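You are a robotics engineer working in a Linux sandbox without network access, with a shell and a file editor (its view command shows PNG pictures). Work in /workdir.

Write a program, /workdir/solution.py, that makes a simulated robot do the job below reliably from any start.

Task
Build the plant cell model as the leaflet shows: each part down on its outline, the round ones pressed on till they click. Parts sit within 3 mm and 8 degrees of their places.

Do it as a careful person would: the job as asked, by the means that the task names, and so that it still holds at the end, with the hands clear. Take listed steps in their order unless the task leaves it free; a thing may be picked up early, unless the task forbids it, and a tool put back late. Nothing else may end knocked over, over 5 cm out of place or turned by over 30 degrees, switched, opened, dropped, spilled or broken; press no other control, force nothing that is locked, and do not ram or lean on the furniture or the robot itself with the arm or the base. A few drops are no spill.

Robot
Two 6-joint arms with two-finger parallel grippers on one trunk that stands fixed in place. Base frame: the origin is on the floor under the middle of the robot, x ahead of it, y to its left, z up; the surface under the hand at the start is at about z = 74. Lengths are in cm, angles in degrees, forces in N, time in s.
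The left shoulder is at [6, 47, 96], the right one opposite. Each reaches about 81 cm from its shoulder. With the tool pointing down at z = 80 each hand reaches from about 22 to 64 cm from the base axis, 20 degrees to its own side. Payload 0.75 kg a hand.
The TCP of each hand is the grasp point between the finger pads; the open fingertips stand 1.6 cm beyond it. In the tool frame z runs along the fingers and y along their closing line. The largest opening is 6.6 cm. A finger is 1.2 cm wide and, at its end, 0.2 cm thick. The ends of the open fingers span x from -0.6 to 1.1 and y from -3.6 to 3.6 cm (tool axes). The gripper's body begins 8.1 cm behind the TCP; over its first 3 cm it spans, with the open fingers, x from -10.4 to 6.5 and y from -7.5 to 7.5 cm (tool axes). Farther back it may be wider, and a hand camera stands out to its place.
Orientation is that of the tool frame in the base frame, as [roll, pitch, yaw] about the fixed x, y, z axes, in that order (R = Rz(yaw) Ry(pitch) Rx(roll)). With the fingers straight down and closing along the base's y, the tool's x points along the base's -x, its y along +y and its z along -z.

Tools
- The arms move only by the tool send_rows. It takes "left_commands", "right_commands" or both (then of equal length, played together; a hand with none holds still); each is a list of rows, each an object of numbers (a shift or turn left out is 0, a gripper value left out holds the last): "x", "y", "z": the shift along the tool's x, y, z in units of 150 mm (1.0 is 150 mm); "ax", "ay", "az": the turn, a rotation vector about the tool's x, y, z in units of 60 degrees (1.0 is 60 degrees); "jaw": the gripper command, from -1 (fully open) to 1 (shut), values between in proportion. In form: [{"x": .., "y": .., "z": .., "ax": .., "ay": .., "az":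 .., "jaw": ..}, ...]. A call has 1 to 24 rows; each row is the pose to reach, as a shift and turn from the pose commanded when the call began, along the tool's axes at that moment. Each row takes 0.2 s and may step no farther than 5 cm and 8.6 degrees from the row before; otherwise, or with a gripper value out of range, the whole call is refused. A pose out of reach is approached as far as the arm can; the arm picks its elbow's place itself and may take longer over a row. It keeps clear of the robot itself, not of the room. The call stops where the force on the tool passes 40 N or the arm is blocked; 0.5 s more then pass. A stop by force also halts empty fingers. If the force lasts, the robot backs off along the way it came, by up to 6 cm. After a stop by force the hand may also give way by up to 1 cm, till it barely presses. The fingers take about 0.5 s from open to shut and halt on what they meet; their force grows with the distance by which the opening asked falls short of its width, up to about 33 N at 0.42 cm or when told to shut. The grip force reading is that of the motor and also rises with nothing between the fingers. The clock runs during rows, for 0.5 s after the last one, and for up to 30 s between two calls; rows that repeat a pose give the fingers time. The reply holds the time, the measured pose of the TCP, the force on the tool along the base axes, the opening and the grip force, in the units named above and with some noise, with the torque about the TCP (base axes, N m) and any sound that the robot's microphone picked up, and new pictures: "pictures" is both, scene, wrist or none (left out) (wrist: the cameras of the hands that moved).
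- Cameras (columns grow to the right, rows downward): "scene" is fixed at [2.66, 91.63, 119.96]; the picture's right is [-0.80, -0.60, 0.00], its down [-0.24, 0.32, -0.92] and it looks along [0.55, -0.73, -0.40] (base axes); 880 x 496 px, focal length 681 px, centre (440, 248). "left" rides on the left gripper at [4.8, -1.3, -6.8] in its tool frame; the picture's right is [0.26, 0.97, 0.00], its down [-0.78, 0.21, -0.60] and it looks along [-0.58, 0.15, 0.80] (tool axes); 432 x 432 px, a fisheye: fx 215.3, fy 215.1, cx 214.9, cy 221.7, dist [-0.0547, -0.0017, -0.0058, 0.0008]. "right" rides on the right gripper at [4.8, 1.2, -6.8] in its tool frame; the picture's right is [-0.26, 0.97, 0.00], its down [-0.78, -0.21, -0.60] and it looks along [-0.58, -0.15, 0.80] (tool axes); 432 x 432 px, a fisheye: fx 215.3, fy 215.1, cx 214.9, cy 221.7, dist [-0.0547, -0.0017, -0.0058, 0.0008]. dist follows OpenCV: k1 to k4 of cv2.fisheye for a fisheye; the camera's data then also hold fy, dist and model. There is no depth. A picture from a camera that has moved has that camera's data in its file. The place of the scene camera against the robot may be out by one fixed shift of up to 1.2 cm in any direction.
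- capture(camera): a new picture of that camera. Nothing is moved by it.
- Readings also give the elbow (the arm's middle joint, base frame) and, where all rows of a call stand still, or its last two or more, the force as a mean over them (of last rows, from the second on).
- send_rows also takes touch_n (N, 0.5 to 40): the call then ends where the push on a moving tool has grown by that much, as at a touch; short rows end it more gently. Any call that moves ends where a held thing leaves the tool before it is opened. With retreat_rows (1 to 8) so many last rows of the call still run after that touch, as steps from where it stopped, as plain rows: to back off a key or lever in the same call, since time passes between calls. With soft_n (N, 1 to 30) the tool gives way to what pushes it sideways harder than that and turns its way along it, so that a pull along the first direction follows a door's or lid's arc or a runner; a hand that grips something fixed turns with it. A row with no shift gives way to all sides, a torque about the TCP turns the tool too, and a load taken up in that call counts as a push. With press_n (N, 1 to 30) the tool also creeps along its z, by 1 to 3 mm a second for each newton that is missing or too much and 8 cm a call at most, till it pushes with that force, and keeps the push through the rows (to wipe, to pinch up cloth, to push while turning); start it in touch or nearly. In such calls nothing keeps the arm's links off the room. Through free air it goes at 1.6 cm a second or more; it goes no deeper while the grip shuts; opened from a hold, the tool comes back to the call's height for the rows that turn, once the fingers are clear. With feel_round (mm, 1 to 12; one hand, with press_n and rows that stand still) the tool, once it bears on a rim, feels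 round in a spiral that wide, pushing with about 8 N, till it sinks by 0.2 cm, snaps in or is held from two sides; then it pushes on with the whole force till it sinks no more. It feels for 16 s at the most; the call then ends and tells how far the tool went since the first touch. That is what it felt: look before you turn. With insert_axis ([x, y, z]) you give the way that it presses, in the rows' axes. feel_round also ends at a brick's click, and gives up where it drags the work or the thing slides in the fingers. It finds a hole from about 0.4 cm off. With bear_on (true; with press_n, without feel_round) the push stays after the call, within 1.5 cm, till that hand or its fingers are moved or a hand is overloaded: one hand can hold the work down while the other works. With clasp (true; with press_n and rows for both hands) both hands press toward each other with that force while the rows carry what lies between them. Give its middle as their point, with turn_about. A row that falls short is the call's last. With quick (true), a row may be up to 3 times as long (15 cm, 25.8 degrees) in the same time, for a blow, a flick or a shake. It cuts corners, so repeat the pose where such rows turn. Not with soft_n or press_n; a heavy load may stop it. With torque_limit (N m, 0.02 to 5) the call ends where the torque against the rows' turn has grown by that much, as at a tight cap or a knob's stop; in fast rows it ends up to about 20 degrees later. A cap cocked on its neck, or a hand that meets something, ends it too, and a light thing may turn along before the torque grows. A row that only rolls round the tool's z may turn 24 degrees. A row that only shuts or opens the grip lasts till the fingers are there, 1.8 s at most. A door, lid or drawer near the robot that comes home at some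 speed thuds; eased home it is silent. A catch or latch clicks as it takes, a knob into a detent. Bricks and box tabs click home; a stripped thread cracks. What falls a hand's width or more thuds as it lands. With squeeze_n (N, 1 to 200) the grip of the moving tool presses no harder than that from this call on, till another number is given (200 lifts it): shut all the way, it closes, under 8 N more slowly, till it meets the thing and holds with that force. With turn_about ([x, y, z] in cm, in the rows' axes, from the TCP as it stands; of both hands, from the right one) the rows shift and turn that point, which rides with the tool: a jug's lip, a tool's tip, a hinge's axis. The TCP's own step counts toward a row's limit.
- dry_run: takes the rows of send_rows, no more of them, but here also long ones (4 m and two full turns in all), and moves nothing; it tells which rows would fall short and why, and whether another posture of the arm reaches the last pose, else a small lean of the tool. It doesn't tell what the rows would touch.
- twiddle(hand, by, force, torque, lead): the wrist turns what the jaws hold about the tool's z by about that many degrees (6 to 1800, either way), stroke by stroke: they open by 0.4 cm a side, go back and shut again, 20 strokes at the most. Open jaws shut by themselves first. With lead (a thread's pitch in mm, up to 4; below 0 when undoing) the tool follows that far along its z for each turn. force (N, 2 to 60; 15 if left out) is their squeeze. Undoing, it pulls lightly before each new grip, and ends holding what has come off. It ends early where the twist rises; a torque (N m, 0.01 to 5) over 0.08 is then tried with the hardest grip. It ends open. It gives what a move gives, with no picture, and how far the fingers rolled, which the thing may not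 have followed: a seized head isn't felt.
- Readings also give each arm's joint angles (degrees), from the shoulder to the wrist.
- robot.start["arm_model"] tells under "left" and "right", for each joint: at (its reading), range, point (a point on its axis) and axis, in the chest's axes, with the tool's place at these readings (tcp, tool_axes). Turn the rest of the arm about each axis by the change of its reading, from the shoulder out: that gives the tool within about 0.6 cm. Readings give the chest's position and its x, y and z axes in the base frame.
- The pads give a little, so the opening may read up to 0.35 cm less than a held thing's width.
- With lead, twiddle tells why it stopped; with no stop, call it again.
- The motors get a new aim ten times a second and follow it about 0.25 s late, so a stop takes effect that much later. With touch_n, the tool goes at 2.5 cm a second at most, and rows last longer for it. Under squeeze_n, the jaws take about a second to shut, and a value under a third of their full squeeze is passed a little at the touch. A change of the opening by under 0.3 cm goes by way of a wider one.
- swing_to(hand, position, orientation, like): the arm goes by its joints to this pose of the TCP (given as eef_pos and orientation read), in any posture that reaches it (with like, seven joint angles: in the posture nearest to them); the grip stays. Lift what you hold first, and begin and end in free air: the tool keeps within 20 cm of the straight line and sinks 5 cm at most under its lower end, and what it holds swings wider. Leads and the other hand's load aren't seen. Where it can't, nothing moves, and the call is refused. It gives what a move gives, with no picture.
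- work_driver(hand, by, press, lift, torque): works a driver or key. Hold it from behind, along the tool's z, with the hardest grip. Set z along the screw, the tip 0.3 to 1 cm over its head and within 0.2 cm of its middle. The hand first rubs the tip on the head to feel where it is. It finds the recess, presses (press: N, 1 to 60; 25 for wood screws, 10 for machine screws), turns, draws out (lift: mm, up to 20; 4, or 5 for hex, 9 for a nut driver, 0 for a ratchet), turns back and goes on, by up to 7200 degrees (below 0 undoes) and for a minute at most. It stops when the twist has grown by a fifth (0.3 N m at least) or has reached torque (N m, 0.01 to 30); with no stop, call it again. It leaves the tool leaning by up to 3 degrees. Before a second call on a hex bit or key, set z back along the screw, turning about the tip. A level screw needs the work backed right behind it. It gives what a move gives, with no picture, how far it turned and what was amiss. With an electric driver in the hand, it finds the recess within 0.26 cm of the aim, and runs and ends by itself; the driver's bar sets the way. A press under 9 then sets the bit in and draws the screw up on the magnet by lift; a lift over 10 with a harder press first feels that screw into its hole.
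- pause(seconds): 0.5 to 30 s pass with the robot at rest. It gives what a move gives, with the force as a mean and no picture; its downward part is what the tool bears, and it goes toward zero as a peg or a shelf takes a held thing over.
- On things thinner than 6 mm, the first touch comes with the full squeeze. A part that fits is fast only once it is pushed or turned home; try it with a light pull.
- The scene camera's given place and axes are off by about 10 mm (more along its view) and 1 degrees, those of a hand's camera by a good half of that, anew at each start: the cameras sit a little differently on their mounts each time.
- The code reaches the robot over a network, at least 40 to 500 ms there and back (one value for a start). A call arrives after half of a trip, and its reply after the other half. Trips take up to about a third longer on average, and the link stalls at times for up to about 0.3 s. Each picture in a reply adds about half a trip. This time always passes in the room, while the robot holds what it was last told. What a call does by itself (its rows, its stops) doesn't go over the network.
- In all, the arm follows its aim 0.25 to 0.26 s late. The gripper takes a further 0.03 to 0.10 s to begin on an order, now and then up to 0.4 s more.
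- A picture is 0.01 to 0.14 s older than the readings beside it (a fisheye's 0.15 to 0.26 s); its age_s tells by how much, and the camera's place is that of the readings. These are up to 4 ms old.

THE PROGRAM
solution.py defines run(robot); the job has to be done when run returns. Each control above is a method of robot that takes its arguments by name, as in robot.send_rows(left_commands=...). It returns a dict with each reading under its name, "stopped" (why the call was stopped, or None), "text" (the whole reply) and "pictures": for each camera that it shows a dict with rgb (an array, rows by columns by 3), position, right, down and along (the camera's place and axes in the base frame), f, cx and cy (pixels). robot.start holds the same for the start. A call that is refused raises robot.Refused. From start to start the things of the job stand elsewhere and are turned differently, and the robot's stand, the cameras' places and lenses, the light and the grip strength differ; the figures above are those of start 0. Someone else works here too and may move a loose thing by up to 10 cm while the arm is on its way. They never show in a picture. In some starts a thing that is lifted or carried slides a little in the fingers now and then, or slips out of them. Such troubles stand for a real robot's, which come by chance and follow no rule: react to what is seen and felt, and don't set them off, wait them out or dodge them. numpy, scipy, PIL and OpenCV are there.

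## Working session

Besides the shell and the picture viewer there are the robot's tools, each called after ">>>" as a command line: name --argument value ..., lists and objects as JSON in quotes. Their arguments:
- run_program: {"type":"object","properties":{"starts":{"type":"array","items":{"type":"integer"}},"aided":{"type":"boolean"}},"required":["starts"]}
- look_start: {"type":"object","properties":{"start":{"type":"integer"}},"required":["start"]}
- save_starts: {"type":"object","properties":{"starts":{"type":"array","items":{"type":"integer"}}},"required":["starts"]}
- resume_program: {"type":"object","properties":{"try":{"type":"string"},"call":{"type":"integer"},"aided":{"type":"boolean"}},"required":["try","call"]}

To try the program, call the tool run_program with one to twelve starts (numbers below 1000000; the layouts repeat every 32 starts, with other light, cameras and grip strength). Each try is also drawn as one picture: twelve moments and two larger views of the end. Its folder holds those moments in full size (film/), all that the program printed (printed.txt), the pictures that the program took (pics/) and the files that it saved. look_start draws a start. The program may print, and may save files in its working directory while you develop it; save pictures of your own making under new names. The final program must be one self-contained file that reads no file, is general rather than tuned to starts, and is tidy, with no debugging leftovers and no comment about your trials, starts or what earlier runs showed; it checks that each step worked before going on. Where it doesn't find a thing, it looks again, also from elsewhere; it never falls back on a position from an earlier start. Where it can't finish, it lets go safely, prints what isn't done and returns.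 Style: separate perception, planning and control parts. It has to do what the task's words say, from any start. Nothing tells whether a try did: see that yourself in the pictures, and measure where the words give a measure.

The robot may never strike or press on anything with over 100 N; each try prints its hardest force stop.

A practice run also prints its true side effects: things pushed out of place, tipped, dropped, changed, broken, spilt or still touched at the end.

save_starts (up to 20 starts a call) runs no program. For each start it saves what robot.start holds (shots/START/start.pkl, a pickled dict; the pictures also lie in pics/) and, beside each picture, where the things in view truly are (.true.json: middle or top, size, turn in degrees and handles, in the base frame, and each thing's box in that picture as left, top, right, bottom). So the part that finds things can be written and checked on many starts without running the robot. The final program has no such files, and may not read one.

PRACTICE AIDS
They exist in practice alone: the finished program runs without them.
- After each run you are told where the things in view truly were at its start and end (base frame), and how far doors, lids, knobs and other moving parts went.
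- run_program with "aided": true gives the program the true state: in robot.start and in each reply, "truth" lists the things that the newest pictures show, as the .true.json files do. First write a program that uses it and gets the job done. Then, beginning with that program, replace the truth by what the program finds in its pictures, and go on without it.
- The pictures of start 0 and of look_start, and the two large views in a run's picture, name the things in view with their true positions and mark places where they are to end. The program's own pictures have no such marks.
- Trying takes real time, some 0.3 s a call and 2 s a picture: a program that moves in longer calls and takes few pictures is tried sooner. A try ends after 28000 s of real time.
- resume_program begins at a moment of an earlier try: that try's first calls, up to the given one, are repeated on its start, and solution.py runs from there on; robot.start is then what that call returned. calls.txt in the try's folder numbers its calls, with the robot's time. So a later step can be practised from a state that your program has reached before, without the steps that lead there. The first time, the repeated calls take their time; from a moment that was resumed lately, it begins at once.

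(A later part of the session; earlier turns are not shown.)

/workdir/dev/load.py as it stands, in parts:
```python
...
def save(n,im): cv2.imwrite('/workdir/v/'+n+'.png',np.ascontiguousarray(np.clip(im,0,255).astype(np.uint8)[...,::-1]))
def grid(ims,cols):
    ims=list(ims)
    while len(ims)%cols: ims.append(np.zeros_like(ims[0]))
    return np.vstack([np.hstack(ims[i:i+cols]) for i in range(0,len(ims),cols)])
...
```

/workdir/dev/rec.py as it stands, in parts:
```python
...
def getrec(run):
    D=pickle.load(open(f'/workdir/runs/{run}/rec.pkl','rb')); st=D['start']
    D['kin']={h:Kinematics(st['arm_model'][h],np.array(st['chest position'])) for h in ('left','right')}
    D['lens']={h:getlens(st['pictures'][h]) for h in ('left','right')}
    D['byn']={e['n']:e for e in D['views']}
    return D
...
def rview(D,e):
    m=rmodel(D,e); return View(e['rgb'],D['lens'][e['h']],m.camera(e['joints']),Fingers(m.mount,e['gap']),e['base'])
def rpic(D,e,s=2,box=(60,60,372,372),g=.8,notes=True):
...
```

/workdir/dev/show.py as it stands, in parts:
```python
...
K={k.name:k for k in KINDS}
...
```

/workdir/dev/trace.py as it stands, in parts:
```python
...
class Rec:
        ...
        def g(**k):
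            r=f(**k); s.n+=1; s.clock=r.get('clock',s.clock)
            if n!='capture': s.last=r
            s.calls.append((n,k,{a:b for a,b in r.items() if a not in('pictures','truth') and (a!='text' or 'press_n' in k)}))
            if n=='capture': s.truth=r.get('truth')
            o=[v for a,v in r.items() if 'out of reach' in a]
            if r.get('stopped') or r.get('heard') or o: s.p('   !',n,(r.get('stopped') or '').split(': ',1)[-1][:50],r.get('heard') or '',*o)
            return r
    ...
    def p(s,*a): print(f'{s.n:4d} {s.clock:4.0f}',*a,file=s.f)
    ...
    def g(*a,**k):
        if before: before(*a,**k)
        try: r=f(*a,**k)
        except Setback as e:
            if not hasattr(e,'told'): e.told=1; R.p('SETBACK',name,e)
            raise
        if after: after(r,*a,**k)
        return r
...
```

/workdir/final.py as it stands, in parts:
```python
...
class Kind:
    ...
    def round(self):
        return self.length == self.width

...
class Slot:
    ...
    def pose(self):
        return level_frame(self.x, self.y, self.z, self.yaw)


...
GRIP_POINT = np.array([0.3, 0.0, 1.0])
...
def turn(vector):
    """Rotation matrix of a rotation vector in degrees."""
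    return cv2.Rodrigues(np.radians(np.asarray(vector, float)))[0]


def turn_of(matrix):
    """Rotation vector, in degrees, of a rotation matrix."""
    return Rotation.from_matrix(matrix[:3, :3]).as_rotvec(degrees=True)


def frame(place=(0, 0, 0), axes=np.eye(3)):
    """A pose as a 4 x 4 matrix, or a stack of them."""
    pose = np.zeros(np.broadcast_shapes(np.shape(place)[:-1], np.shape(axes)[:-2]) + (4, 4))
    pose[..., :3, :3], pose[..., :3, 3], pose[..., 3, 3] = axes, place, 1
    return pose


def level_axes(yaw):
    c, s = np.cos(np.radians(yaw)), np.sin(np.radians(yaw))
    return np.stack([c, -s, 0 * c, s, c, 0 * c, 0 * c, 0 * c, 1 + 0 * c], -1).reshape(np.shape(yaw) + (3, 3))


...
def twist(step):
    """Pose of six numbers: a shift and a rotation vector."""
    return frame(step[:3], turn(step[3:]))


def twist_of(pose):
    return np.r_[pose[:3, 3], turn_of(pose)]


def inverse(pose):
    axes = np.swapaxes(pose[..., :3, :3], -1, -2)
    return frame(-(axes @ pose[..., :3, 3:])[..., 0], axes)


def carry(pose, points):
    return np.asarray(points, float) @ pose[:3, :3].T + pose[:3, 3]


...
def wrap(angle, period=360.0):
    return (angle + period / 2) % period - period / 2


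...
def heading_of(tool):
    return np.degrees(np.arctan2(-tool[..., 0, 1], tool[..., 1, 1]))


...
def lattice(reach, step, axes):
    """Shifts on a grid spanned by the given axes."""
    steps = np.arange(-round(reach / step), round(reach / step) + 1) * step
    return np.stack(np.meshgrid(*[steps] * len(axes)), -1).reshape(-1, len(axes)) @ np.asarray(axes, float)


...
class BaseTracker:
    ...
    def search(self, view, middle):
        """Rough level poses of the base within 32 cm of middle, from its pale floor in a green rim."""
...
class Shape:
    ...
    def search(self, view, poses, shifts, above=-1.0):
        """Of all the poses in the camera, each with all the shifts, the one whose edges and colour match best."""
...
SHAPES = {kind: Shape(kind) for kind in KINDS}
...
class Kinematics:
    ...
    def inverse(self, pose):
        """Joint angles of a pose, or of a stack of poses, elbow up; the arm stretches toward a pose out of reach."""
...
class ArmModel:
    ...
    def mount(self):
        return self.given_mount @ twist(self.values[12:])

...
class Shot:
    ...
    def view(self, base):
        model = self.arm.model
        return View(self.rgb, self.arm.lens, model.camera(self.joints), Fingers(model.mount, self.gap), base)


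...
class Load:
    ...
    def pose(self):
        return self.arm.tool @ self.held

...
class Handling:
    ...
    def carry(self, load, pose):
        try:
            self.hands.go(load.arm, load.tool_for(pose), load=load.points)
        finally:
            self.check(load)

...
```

View /workdir/v/r.png

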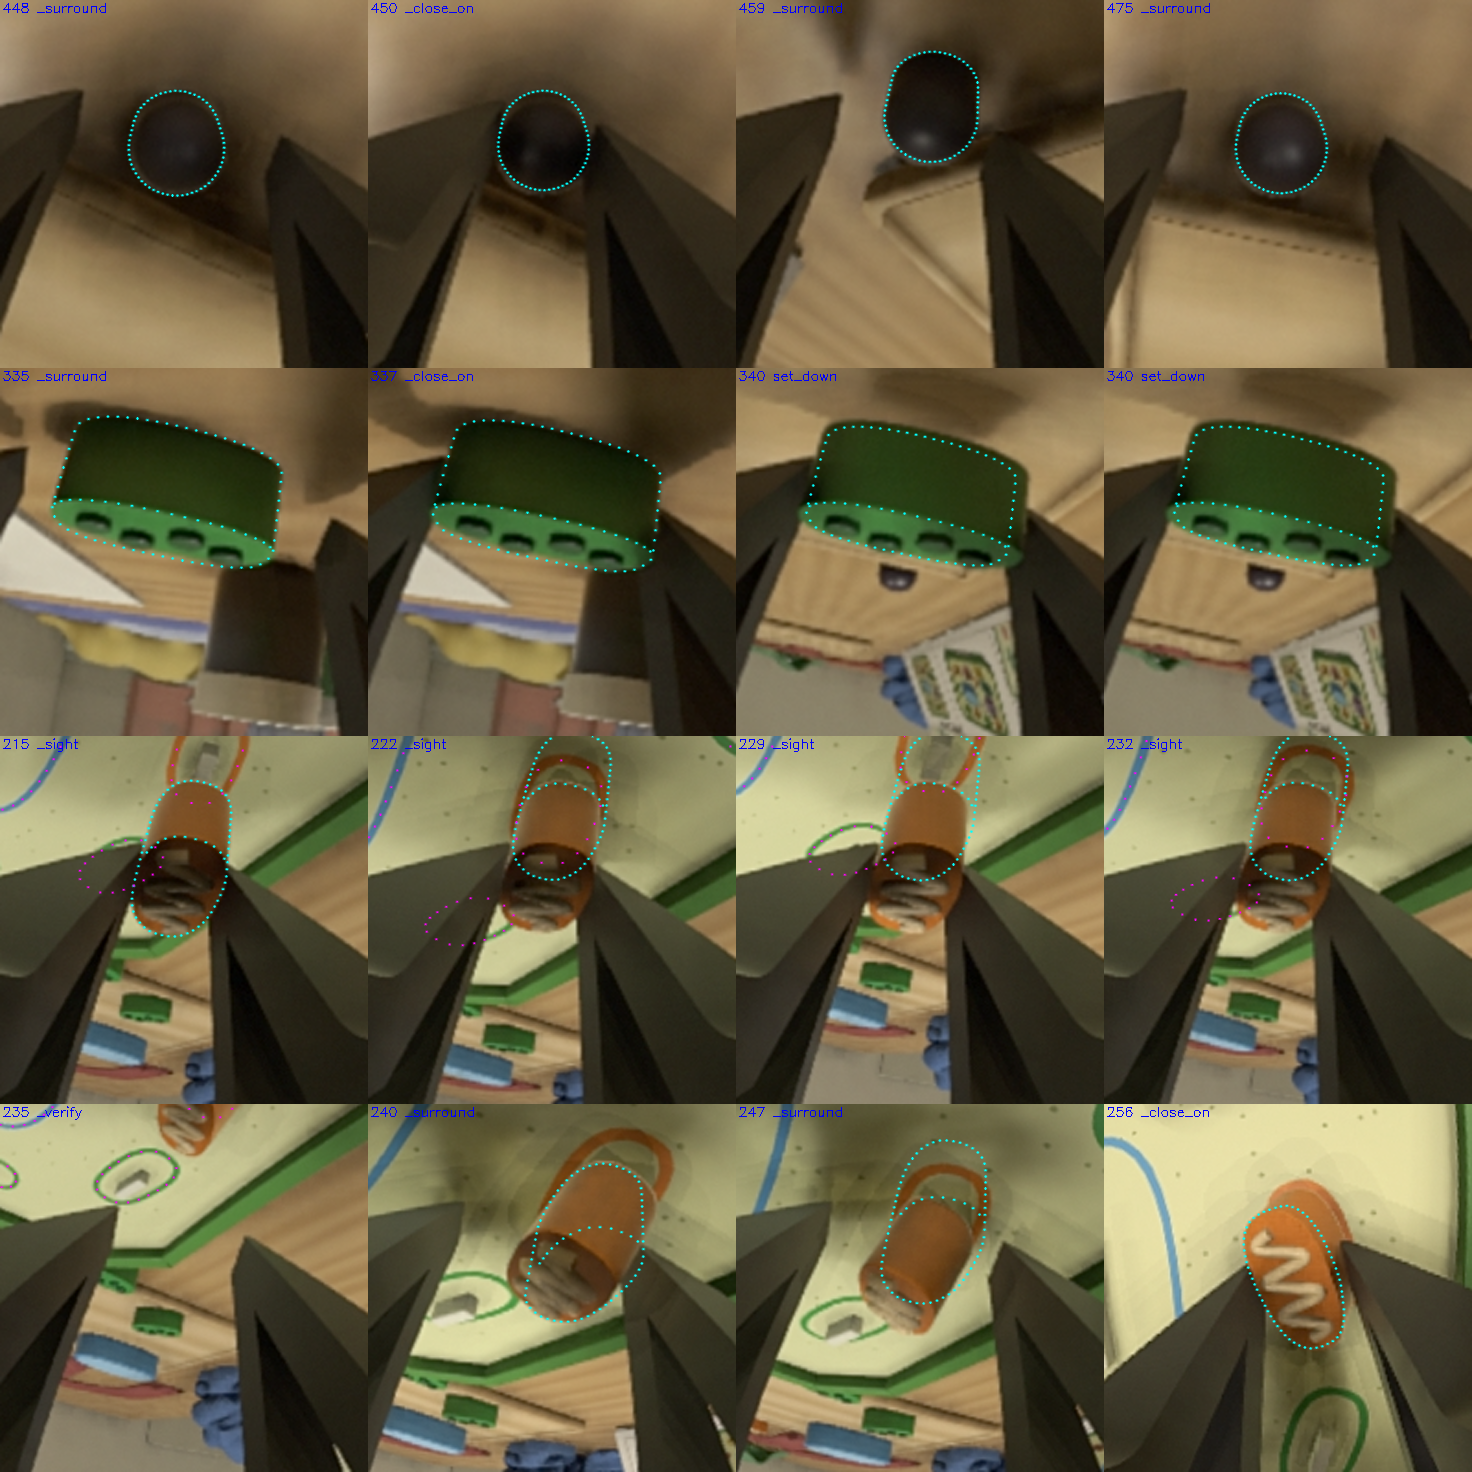

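```bash
cd /workdir/dev; cat > c10.py <<'E'
import re,glob,sys,numpy as np,collections
Z=collections.defaultdict(list); S=collections.defaultdict(list); low=[]; H=collections.defaultdict(list)
for f in sorted(glob.glob('/workdir/runs/01[2-4]_*/log.txt')):
    kind=None
    for l in open(f):
        w=l[10:].split()
        if not w: continue
        if w[0]=='TAKE': kind=w[1]; tilt=int([x for x in w if re.fullmatch(r't\d+',x)][0][1:]); zs=[]
        if w[0]=='stand' and 'TRUE' in l:
            z=float(re.search(r',(\d+\.\d+) y',l).group(1)); t=float(re.search(r'\] z(\d+\.\d)',l).group(1)); s=float(re.search(r'\] (\d\.\d\d) \(',l).group(1))
            zs.append(z); Z[kind].append((z-t,z-zs[0] if len(zs)>1 else np.nan,s))
        if w[0]=='inhand':
            s=float(w[-1]); S[kind].append(s)
            if s<.68: low.append((f.split('/')[-2],int(l[:4]),kind[:5],s))
for k in Z:
    a=np.array(Z[k]); print(k[:8],len(a),'z err %.2f sd %.2f'%(a[:,0].mean(),a[:,0].std()),'repeat sd %.2f'%np.nanstd(a[:,1]),'stand sup',np.percentile(a[:,2],[0,5,50]).round(2),'inhand',np.percentile(S[k],[0,2,10,50]).round(2))
seen=set()
for r,n,k,s in low:
    if (r,k) not in seen: seen.add((r,k)); print(r,n,k,s,end='; ')
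E
python3 c10.py
```

```text
starch 55 z err 0.05 sd 0.17 repeat sd 0.07 stand sup [0.67 0.77 0.86] inhand [0.71 0.72 0.79 0.85]
vesicle 107 z err 0.04 sd 0.13 repeat sd 0.12 stand sup [0.2  0.86 0.98] inhand [0.66 0.78 0.84 0.94]
yellow 37 z err 0.02 sd 0.07 repeat sd 0.04 stand sup [0.82 0.9  0.94] inhand [0.66 0.72 0.76 0.94]
teal 45 z err 0.04 sd 0.13 repeat sd 0.10 stand sup [0.61 0.84 0.94] inhand [0.23 0.71 0.91 0.97]
golgi 39 z err 0.04 sd 0.08 repeat sd 0.02 stand sup [0.8  0.81 0.96] inhand [0.24 0.27 0.47 0.92]
mitochon 142 z err 0.02 sd 0.09 repeat sd 0.04 stand sup [0.3  0.69 0.94] inhand [0.43 0.58 0.77 0.93]
chloropl 115 z err 0.00 sd 0.08 repeat sd 0.04 stand sup [0.76 0.86 0.96] inhand [0.78 0.81 0.88 0.97]
nucleus 46 z err 0.02 sd 0.10 repeat sd 0.05 stand sup [0.65 0.71 0.92] inhand [0.66 0.69 0.74 0.85]
nucleolu 62 z err 0.08 sd 0.16 repeat sd 0.15 stand sup [0.78 0.83 0.97] inhand [0.79 0.8  0.84 0.95]
vacuole 54 z err -0.01 sd 0.12 repeat sd 0.04 stand sup [0.76 0.81 0.9 ] inhand [0.34 0.51 0.83 0.9 ]
012_start2 251 mitoc 0.59; 013_start0 298 golgi 0.59; 013_start0 334 mitoc 0.66; 013_start3 158 yello 0.66; 013_start3 224 golgi 0.49; 013_start4 575 vacuo 0.34; 014_start10 231 mitoc 0.55; 014_start11 222 mitoc 0.62; 014_start12 120 vesic 0.66; 014_start12 427 nucle 0.66; 014_start13 246 mitoc 0.66; 014_start8 228 teal 0.23; 
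```

```bash
cd /workdir/dev; cat > v1.py <<'E'
from rec import *
items=[a.split(':') for a in sys.argv[3:]]; Ds={}
box=tuple(map(int,os.environ.get('BOX','110,110,310,310').split(',')))
ims=[]
for r,n in items:
    r=r.replace('_','_start'); D=Ds.setdefault(r,None) or getrec(r); Ds[r]=D
    e=min(D['views'],key=lambda e:abs(e['n']-int(n))); ims.append(rpic(D,e,float(sys.argv[2]),box,notes=not os.environ.get('RAW')))
save('r',grid(ims,int(sys.argv[1])))
E
python3 v1.py 4 1.9 012_2:251 013_0:298 013_0:334 013_3:158 013_4:575 014_10:231 014_12:120 014_12:427 014_13:246 014_8:228 014_8:233 014_8:98
```

```text
(no output)
```

View /workdir/v/r.png

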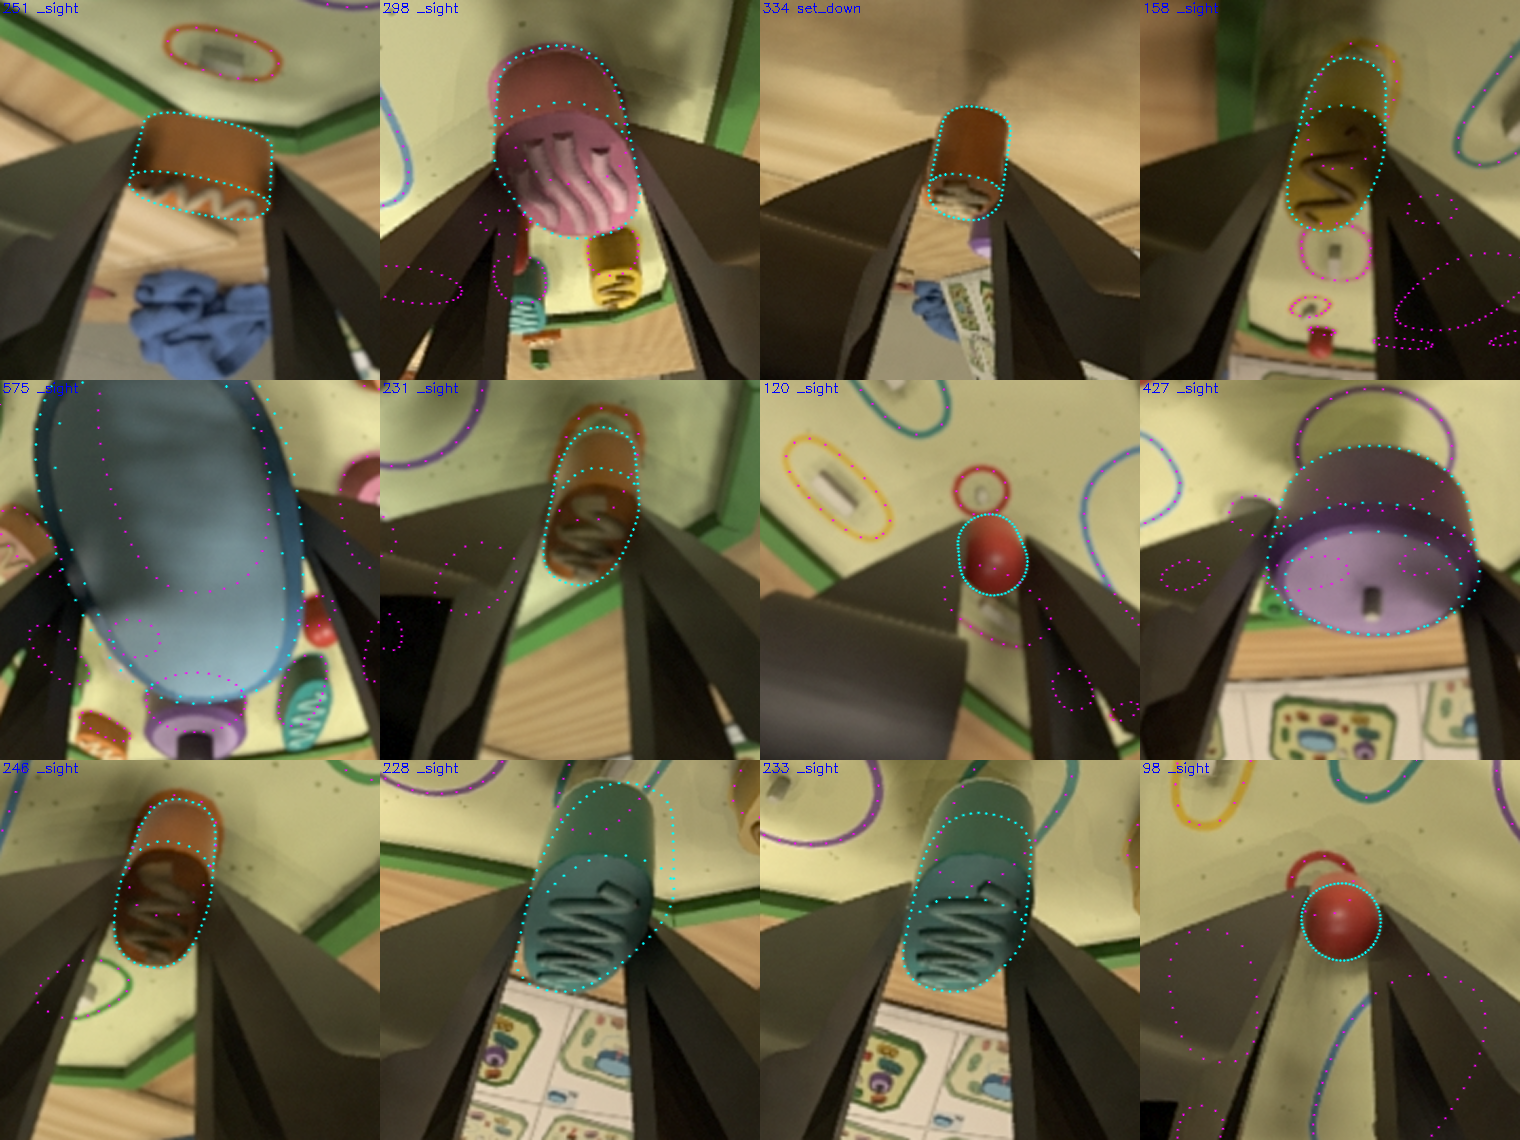

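```bash
cd /workdir/dev; cat > t2.py <<'E'
from rec import *
import glob,multiprocessing as mp
def parts(view, kind, held):
    shape, from_tool, pivot = SHAPES[kind], inverse(view.fingers.mount), frame(GRIP_POINT)
    above, skew = -1.0 if kind.dome else 0.5, 0 if kind.round else wrap(heading_of(inverse(held)), 90)
    def play(shift, swing, roll):
        steps = np.diag([shift, 0.03 + 0.003 * abs(skew), shift, roll, swing, 0])[:5]
        return np.array([twist_of(inverse(held) @ pivot @ twist(step) @ inverse(pivot) @ held) for step in steps] + [(0, 0, 0, 0, 0, roll+0.2 + 0.2 * abs(skew))])
    fit = shape.fit(view, from_tool @ held, play(0.07, 0.6,.3), above)
    if fit.support>=.8: return None
    swung = [from_tool @ pivot @ frame(axes=turn((0, swing, 0))) @ inverse(pivot) @ held @ frame(axes=level_axes(yaw)) for swing in (0,-5,5,-10,10) for yaw in np.linspace(0, skew, int(abs(skew) / 4) + 1)]
    rough, _ = shape.search(view, swung, lattice(1.0, 0.1, from_tool[:3, [0, 2]].T), above)
    slid = shape.fit(view, rough, play(0.2, 2,1.5), above)
    d=view.fingers.mount@slid.pose@inverse(held)
    return fit.support,slid.support,carry(d,GRIP_POINT)-GRIP_POINT,turn_of(d),skew
def job(r):
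    D=getrec(r); out=[]; last=None
    for e in D['views']:
        for n in e['notes']:
            if n[0]=='held':
                x=parts(rview(D,e),K[n[1]],n[2])
                if x and (x[1]>x[0]+.08 or x[0]<.5) and not(r=='013_start3' and 225<e['n']<320): out.append(f"{r[:3]}_{r[9:]}:{e['n']} {n[1][:5]} {x[0]:.2f} {x[1]:.2f} {x[2]} {np.round(x[3])} sk{x[4]:.0f}")
    return out
with mp.Pool(8) as p:
    for o in p.map(job,[g.split('/')[-1] for g in sorted(glob.glob('/workdir/runs/01[2-4]_*'))]):
        if o: print(*o,sep='\n')
E
nproc; OMP_NUM_THREADS=1 python3 t2.py
```

```text
2
012_2:251 mitoc 0.56 0.69 [-0.62  0.    0.85] [-0. -4.  0.] sk0
012_6:154 vesic 0.40 0.87 [ 0.07  0.03 -0.24] [ 0. 11.  0.] sk0
012_6:206 vesic 0.77 0.94 [-0.08 -0.03  0.15] [  1. -11.  -0.] sk0
012_6:253 teal  0.71 0.87 [-0.01 -0.    0.04] [ 0. -1. -0.] sk0
012_6:340 mitoc 0.77 0.85 [-0.02  0.01  0.04] [ 0. -0. -0.] sk1
012_6:469 nucle 0.73 0.86 [0.06 0.01 0.12] [ 0.  4. -0.] sk0
013_0:288 golgi 0.67 0.97 [-0.06 -0.02  0.05] [-1.  2. -0.] sk1
013_0:298 golgi 0.59 0.97 [-0.01  0.   -0.03] [-1.  3.  0.] sk0
013_0:415 chlor 0.67 0.94 [-0.05 -0.    0.04] [ 0. -4. -1.] sk-0
013_1:434 nucle 0.70 0.86 [-0.06  0.04  0.12] [-1. -0. -0.] sk0
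013_1:438 nucle 0.72 0.84 [-0.04  0.03  0.09] [-1.  0. -0.] sk0
013_3:143 yello 0.61 0.93 [-0.11  0.01  0.2 ] [ 1. -5.  1.] sk-2
013_3:165 yello 0.73 0.86 [-0.92  0.02  0.3 ] [ 0. 12.  0.] sk-2
013_3:170 yello 0.73 0.86 [-0.9   0.02  0.27] [ 0. 12.  0.] sk-2
013_7:104 starc 0.71 0.81 [ 0.03 -0.01  0.28] [ 0. -1.  0.] sk0
013_7:177 yello 0.55 1.00 [-0.03  0.03  0.49] [-0. -3.  0.] sk1
014_10:231 mitoc 0.55 0.65 [ 0.67 -0.02  0.61] [-1.  4.  0.] sk-0
014_10:233 mitoc 0.65 0.90 [-0.04  0.   -0.13] [1. 9. 0.] sk-1
014_10:238 mitoc 0.68 0.97 [-0.11  0.01 -0.09] [1. 9. 0.] sk-1
014_10:241 mitoc 0.73 0.94 [-0.11  0.01 -0.1 ] [ 0.  9. -0.] sk-1
014_10:246 mitoc 0.63 0.97 [-0.09 -0.   -0.13] [ 1.  9. -0.] sk-1
014_10:250 mitoc 0.63 0.97 [-0.09  0.   -0.14] [ 1.  9. -0.] sk-1
014_10:303 mitoc 0.32 0.93 [-0.26  0.   -0.02] [-0.  0. -4.] sk5
014_11:222 mitoc 0.37 0.56 [ 0.83 -0.    1.02] [-0.  6.  0.] sk0
014_11:224 mitoc 0.45 0.96 [-0.91  0.01 -0.79] [ 0. -4. -0.] sk0
014_11:229 mitoc 0.43 0.89 [-0.92  0.   -0.78] [ 0. -4. -0.] sk0
014_11:232 mitoc 0.44 0.78 [-0.96  0.01 -0.7 ] [-0. -4.  0.] sk-0
014_12:120 vesic 0.50 0.66 [-0.11  0.02  0.13] [ 1. -5.  0.] sk0
014_12:427 nucle 0.66 0.85 [-0.07  0.01 -0.04] [-0. -2.  0.] sk0
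014_13:246 mitoc 0.66 0.89 [-0.12 -0.01  0.19] [ 0.  1. -0.] sk0
014_14:340 chlor 0.68 0.87 [-0.42 -0.01  0.8 ] [-0. -0. -0.] sk1
014_15:53 starc 0.61 0.88 [-0.27 -0.02  0.48] [ 0.  9. -0.] sk0
014_15:303 mitoc 0.50 0.97 [-0.14 -0.02  0.58] [ 0. -3. -1.] sk0
014_8:98 vesic 0.79 0.88 [-0.18  0.05  0.26] [ -2. -11.  -0.] sk0
014_8:228 teal  0.23 0.80 [-0.11  0.01  0.08] [-5.  0. -8.] sk7
014_8:233 teal  0.13 0.79 [-0.1  -0.    0.12] [-4.  1. -7.] sk6
014_8:399 mitoc 0.79 0.93 [-0.05  0.01  0.1 ] [ 0. -3.  0.] sk0
014_9:409 nucle 0.80 0.95 [-0.02  0.01  0.13] [-1. -5.  0.] sk0
```

```bash
cd /workdir && wc -l src/*.py dev/*.py && cat mk.sh && cat src/00_head.py src/10_kit.py src/20_geom.py
```

```text
    12 src/00_head.py
    90 src/10_kit.py
   137 src/20_geom.py
   219 src/30_view.py
   135 src/32_base.py
   112 src/34_part.py
   187 src/36_find.py
    76 src/38_terrain.py
    61 src/40_bench.py
   141 src/50_kin.py
   329 src/60_plan.py
   214 src/70_arm.py
   148 src/80_skills.py
   274 src/85_handling.py
    82 src/90_main.py
    15 dev/b1.py
    78 dev/ba.py
    96 dev/ba2.py
    10 dev/c1.py
    19 dev/c10.py
     7 dev/c2.py
     8 dev/c3.py
    12 dev/c4.py
    12 dev/c5.py
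    28 dev/c6.py
    19 dev/c7.py
    16 dev/c8.py
    11 dev/c9.py
    45 dev/col.py
    18 dev/devlib.py
    80 dev/e1.py
    28 dev/e2.py
    50 dev/e3.py
    56 dev/e4.py
     4 dev/ed.py
    32 dev/f1.py
    20 dev/f2.py
     5 dev/f3.py
    10 dev/f4.py
    19 dev/f5.py
    55 dev/fing.py
    30 dev/g0.py
  2216 dev/good_013.py
    28 dev/l1.py
    25 dev/lay.py
    19 dev/load.py
    10 dev/mont.py
    12 dev/p1.py
    12 dev/p10.py
    36 dev/p2.py
    13 dev/p3.py
    24 dev/p4.py
    20 dev/p5.py
    14 dev/p6.py
    19 dev/p7.py
    15 dev/p8.py
    17 dev/p9.py
    39 dev/q1.py
    27 dev/rec.py
    26 dev/s1.py
    11 dev/s2.py
    25 dev/show.py
     8 dev/t1.py
    26 dev/t2.py
    27 dev/t3.py
    21 dev/t4.py
    84 dev/trace.py
     8 dev/v1.py
    49 dev/x1.py
    14 dev/x2.py
    82 dev/xlib.py
  5927 total
#!/bin/bash
cd /workdir; for f in src/*.py; do python3 -c "import sys;print(open('$f').read().strip()+'\n\n')"; done | python3 -c "import sys;print(sys.stdin.read().strip())" > final.py
if [ "$1" = final ]; then cp final.py solution.py; else cat final.py dev/trace.py $1 > solution.py; fi
python3 -c "exec(open('solution.py').read())" && wc -l solution.py
"""Builds the plant cell model. Lengths are in cm, angles in degrees, forces in N."""
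import itertools
from dataclasses import dataclass, field, replace
from functools import cached_property

import cv2
import numpy as np
from scipy.ndimage import gaussian_filter1d, uniform_filter1d
from scipy.optimize import least_squares, linear_sum_assignment
from scipy.spatial.transform import Rotation


# ======================================================================
# The kit, as the leaflet shows it
# ======================================================================

@dataclass(frozen=True)
class Kind:
    """A kind of part. Its tint (redness and blueness against wood) runs from deep to pale with the glare on it;
    bloom is how much wider it looks in pictures than it is."""
    name: str
    length: float
    width: float
    height: float
    dome: float
    ink: tuple
    deep: tuple
    pale: tuple
    brightness: tuple = (-1.6, 1.0)
    plate: tuple = ()
    bloom: float = 0.997

    @property
    def round(self):
        return self.length == self.width

    @property
    def tint(self):
        return np.r_[np.add(self.deep, self.pale) / 2, 0.12 * sum(self.brightness) * (self.dome > 0)]

    @property
    def grip_height(self):
        """How far above the part's foot the fingertips should stay."""
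        return 0.45 if self.dome else 0.8 if self.plate else 0.65

    @property
    def power(self):
        return 2.0 if self.round else 2.55


STARCH = Kind("starch grain", 2.2, 2.2, 2.04, 1.05, (225, 222, 195), (-0.1, 0.15), (-0.17, 0.28), (-0.4, 1.0), bloom=1.012)
VESICLE = Kind("vesicle", 1.6, 1.6, 1.84, 0.73, (175, 55, 40), (0.82, 0.12), (0.64, -0.06), bloom=0.99)
YELLOW = Kind("yellow reticulum", 4.4, 1.9, 1.73, 0, (220, 185, 55), (0.06, -1.1), (-0.02, -0.28))
TEAL = Kind("teal reticulum", 5.7, 2.2, 1.79, 0, (45, 120, 110), (-0.85, 0.26), (-0.52, 0.27))
GOLGI = Kind("golgi body", 4.7, 2.7, 1.8, 0, (210, 115, 130), (0.33, 0.43), (0.13, 0.44))
MITO = Kind("mitochondrion", 3.3, 1.7, 1.72, 0, (215, 125, 45), (0.42, -0.62), (0.07, 0.04))
CHLORO = Kind("chloroplast", 4.0, 2.1, 1.72, 0, (70, 135, 50), (-0.8, -0.45), (-0.48, 0.04))
NUCLEUS = Kind("nucleus", 5.0, 5.0, 2.2, 0, (110, 65, 125), (0.12, 0.75), (-0.04, 0.57), plate=(0.47, 0.3))
NUCLEOLUS = Kind("nucleolus", 1.8, 1.8, 1.76, 0.82, (30, 25, 35), (0.02, 0.16), (-0.05, 0.37), (-2.5, -0.6), bloom=0.975)
VACUOLE = Kind("vacuole", 9.6, 5.2, 2.57, 0, (85, 140, 180), (-0.62, 0.56), (-0.42, 0.45), plate=(0.46, 0.15))
KINDS = (STARCH, VESICLE, YELLOW, TEAL, GOLGI, MITO, CHLORO, NUCLEUS, NUCLEOLUS, VACUOLE)


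@dataclass(frozen=True)
class Slot:
    """A part's place in the frame of the cell base's floor."""
    step: int
    kind: Kind
    x: float
    y: float
    yaw: float = 0.0
    z: float = 0.0

    @property
    def pose(self):
        return level_frame(self.x, self.y, self.z, self.yaw)


SLOTS = (
    Slot(2, STARCH, -3.6, 3.6), Slot(2, VESICLE, -3.4, -4.2), Slot(2, VESICLE, 11.0, -5.5),
    Slot(3, YELLOW, -6.6, -7.7), Slot(3, TEAL, -8.8, -3.6, -8),
    Slot(4, GOLGI, 0.8, -6.6, 10),
    Slot(5, MITO, -10.0, 7.2, 30), Slot(5, MITO, 1.8, 6.4, 20), Slot(5, MITO, 7.2, -6.8, -12),
    Slot(6, CHLORO, -4.2, 7.5, 8), Slot(6, CHLORO, 7.8, 6.6, -15), Slot(6, CHLORO, 11.3, 0.0, 90),
    Slot(7, NUCLEUS, -8.6, 1.8),
    Slot(8, NUCLEOLUS, -8.6, 1.8, z=NUCLEUS.height),
    Slot(9, VACUOLE, 3.2, 0.0),
)

BASE_HALF = (15.0, 11.0)
BASE_CORNER = 3.05
RIM_WIDTH = 0.91
RIM_HEIGHT = 0.59
PEG_HEIGHT = 0.7
FLOOR_HEIGHT = 2.0
FLOOR_COLOUR = np.array([212.0, 210.0, 145.0])
TABLE_Z = 74.0
FLOOR_Z = TABLE_Z + FLOOR_HEIGHT
WIDEST_GAP = 6.6
GRIP_POINT = np.array([0.3, 0.0, 1.0])


# ======================================================================
# Geometry
# ======================================================================

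def turn(vector):
    """Rotation matrix of a rotation vector in degrees."""
    return cv2.Rodrigues(np.radians(np.asarray(vector, float)))[0]


def turn_of(matrix):
    """Rotation vector, in degrees, of a rotation matrix."""
    return Rotation.from_matrix(matrix[:3, :3]).as_rotvec(degrees=True)


def frame(place=(0, 0, 0), axes=np.eye(3)):
    """A pose as a 4 x 4 matrix, or a stack of them."""
    pose = np.zeros(np.broadcast_shapes(np.shape(place)[:-1], np.shape(axes)[:-2]) + (4, 4))
    pose[..., :3, :3], pose[..., :3, 3], pose[..., 3, 3] = axes, place, 1
    return pose


def level_axes(yaw):
    c, s = np.cos(np.radians(yaw)), np.sin(np.radians(yaw))
    return np.stack([c, -s, 0 * c, s, c, 0 * c, 0 * c, 0 * c, 1 + 0 * c], -1).reshape(np.shape(yaw) + (3, 3))


def level_frame(x, y, z, yaw):
    return frame((x, y, z), level_axes(yaw))


def levelled(pose, z):
    return level_frame(*pose[:2, 3], z, yaw_of(pose))


def twist(step):
    """Pose of six numbers: a shift and a rotation vector."""
    return frame(step[:3], turn(step[3:]))


def twist_of(pose):
    return np.r_[pose[:3, 3], turn_of(pose)]


def inverse(pose):
    axes = np.swapaxes(pose[..., :3, :3], -1, -2)
    return frame(-(axes @ pose[..., :3, 3:])[..., 0], axes)


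def carry(pose, points):
    return np.asarray(points, float) @ pose[:3, :3].T + pose[:3, 3]


def shifted(pose, shift):
    return frame(pose[..., :3, 3] + shift, pose[..., :3, :3])


def raised(pose, height):
    return shifted(pose, (0, 0, height))


def apart(first, second):
    """The distance between two poses, seen from above."""
    return np.linalg.norm(first[..., :2, 3] - second[..., :2, 3], axis=-1)


def unit(vectors):
    return vectors / (np.linalg.norm(vectors, axis=-1, keepdims=True) + 1e-12)


def wrap(angle, period=360.0):
    return (angle + period / 2) % period - period / 2


def bearing(vector):
    return np.degrees(np.arctan2(vector[1], vector[0]))


def yaw_of(pose):
    return bearing(pose[:2, 0])


def lean_of(pose):
    return np.degrees(np.arccos(np.clip(pose[..., 2, 2], -1, 1)))


def heading_vector(heading):
    return level_axes(heading)[..., 0]


def tool_axes(heading, tilt=0.0):
    """Fingers down, camera looking toward heading; a tilt points the fingers that way too."""
    c, s = np.cos(np.radians(tilt)), np.sin(np.radians(tilt))
    tilted = np.stack([-c, 0 * c, s, 0 * c, 1 + 0 * c, 0 * c, -s, 0 * c, -c], -1)
    return level_axes(heading) @ tilted.reshape(np.shape(tilt) + (3, 3))


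def heading_of(tool):
    return np.degrees(np.arctan2(-tool[..., 0, 1], tool[..., 1, 1]))


def tilt_of(tool):
    return 180 - lean_of(tool)


def oval(half_length, half_width, power, count):
    """Evenly spaced points and unit tangents of a superellipse, counter-clockwise."""
    angle = np.linspace(0, 2 * np.pi, 720, endpoint=False)
    c, s = np.cos(angle), np.sin(angle)
    radius = (abs(c) ** power + abs(s) ** power) ** (-1 / power)
    points = np.c_[half_length * radius * c, half_width * radius * s, 0 * c]
    along = np.r_[0, np.cumsum(np.linalg.norm(np.diff(points, axis=0), axis=1))]
    index = np.searchsorted(along, np.linspace(0, along[-1], count, endpoint=False))
    return points[index], unit(points[(index + 1) % 720] - points[index - 1])


def octagon(half_length, half_width, corner):
    a, b, c = half_length, half_width, corner
    return np.array([[a, b - c], [a - c, b], [c - a, b], [-a, b - c],
                     [-a, c - b], [c - a, -b], [a - c, -b], [a, c - b]])


def lattice(reach, step, axes):
    """Shifts on a grid spanned by the given axes."""
    steps = np.arange(-round(reach / step), round(reach / step) + 1) * step
    return np.stack(np.meshgrid(*[steps] * len(axes)), -1).reshape(-1, len(axes)) @ np.asarray(axes, float)


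def base_corners(base):
    return carry(base, np.c_[octagon(*BASE_HALF, BASE_CORNER), np.zeros(8)])


def off_base(base, points):
    """How far outside the cell base's edge each point is, seen from above; below 0 within it."""
    x, y = np.moveaxis(abs(carry(inverse(base), points)[..., :2]) - BASE_HALF, -1, 0)
    return np.maximum(np.maximum(x, y), (x + y + BASE_CORNER) / np.sqrt(2))
```

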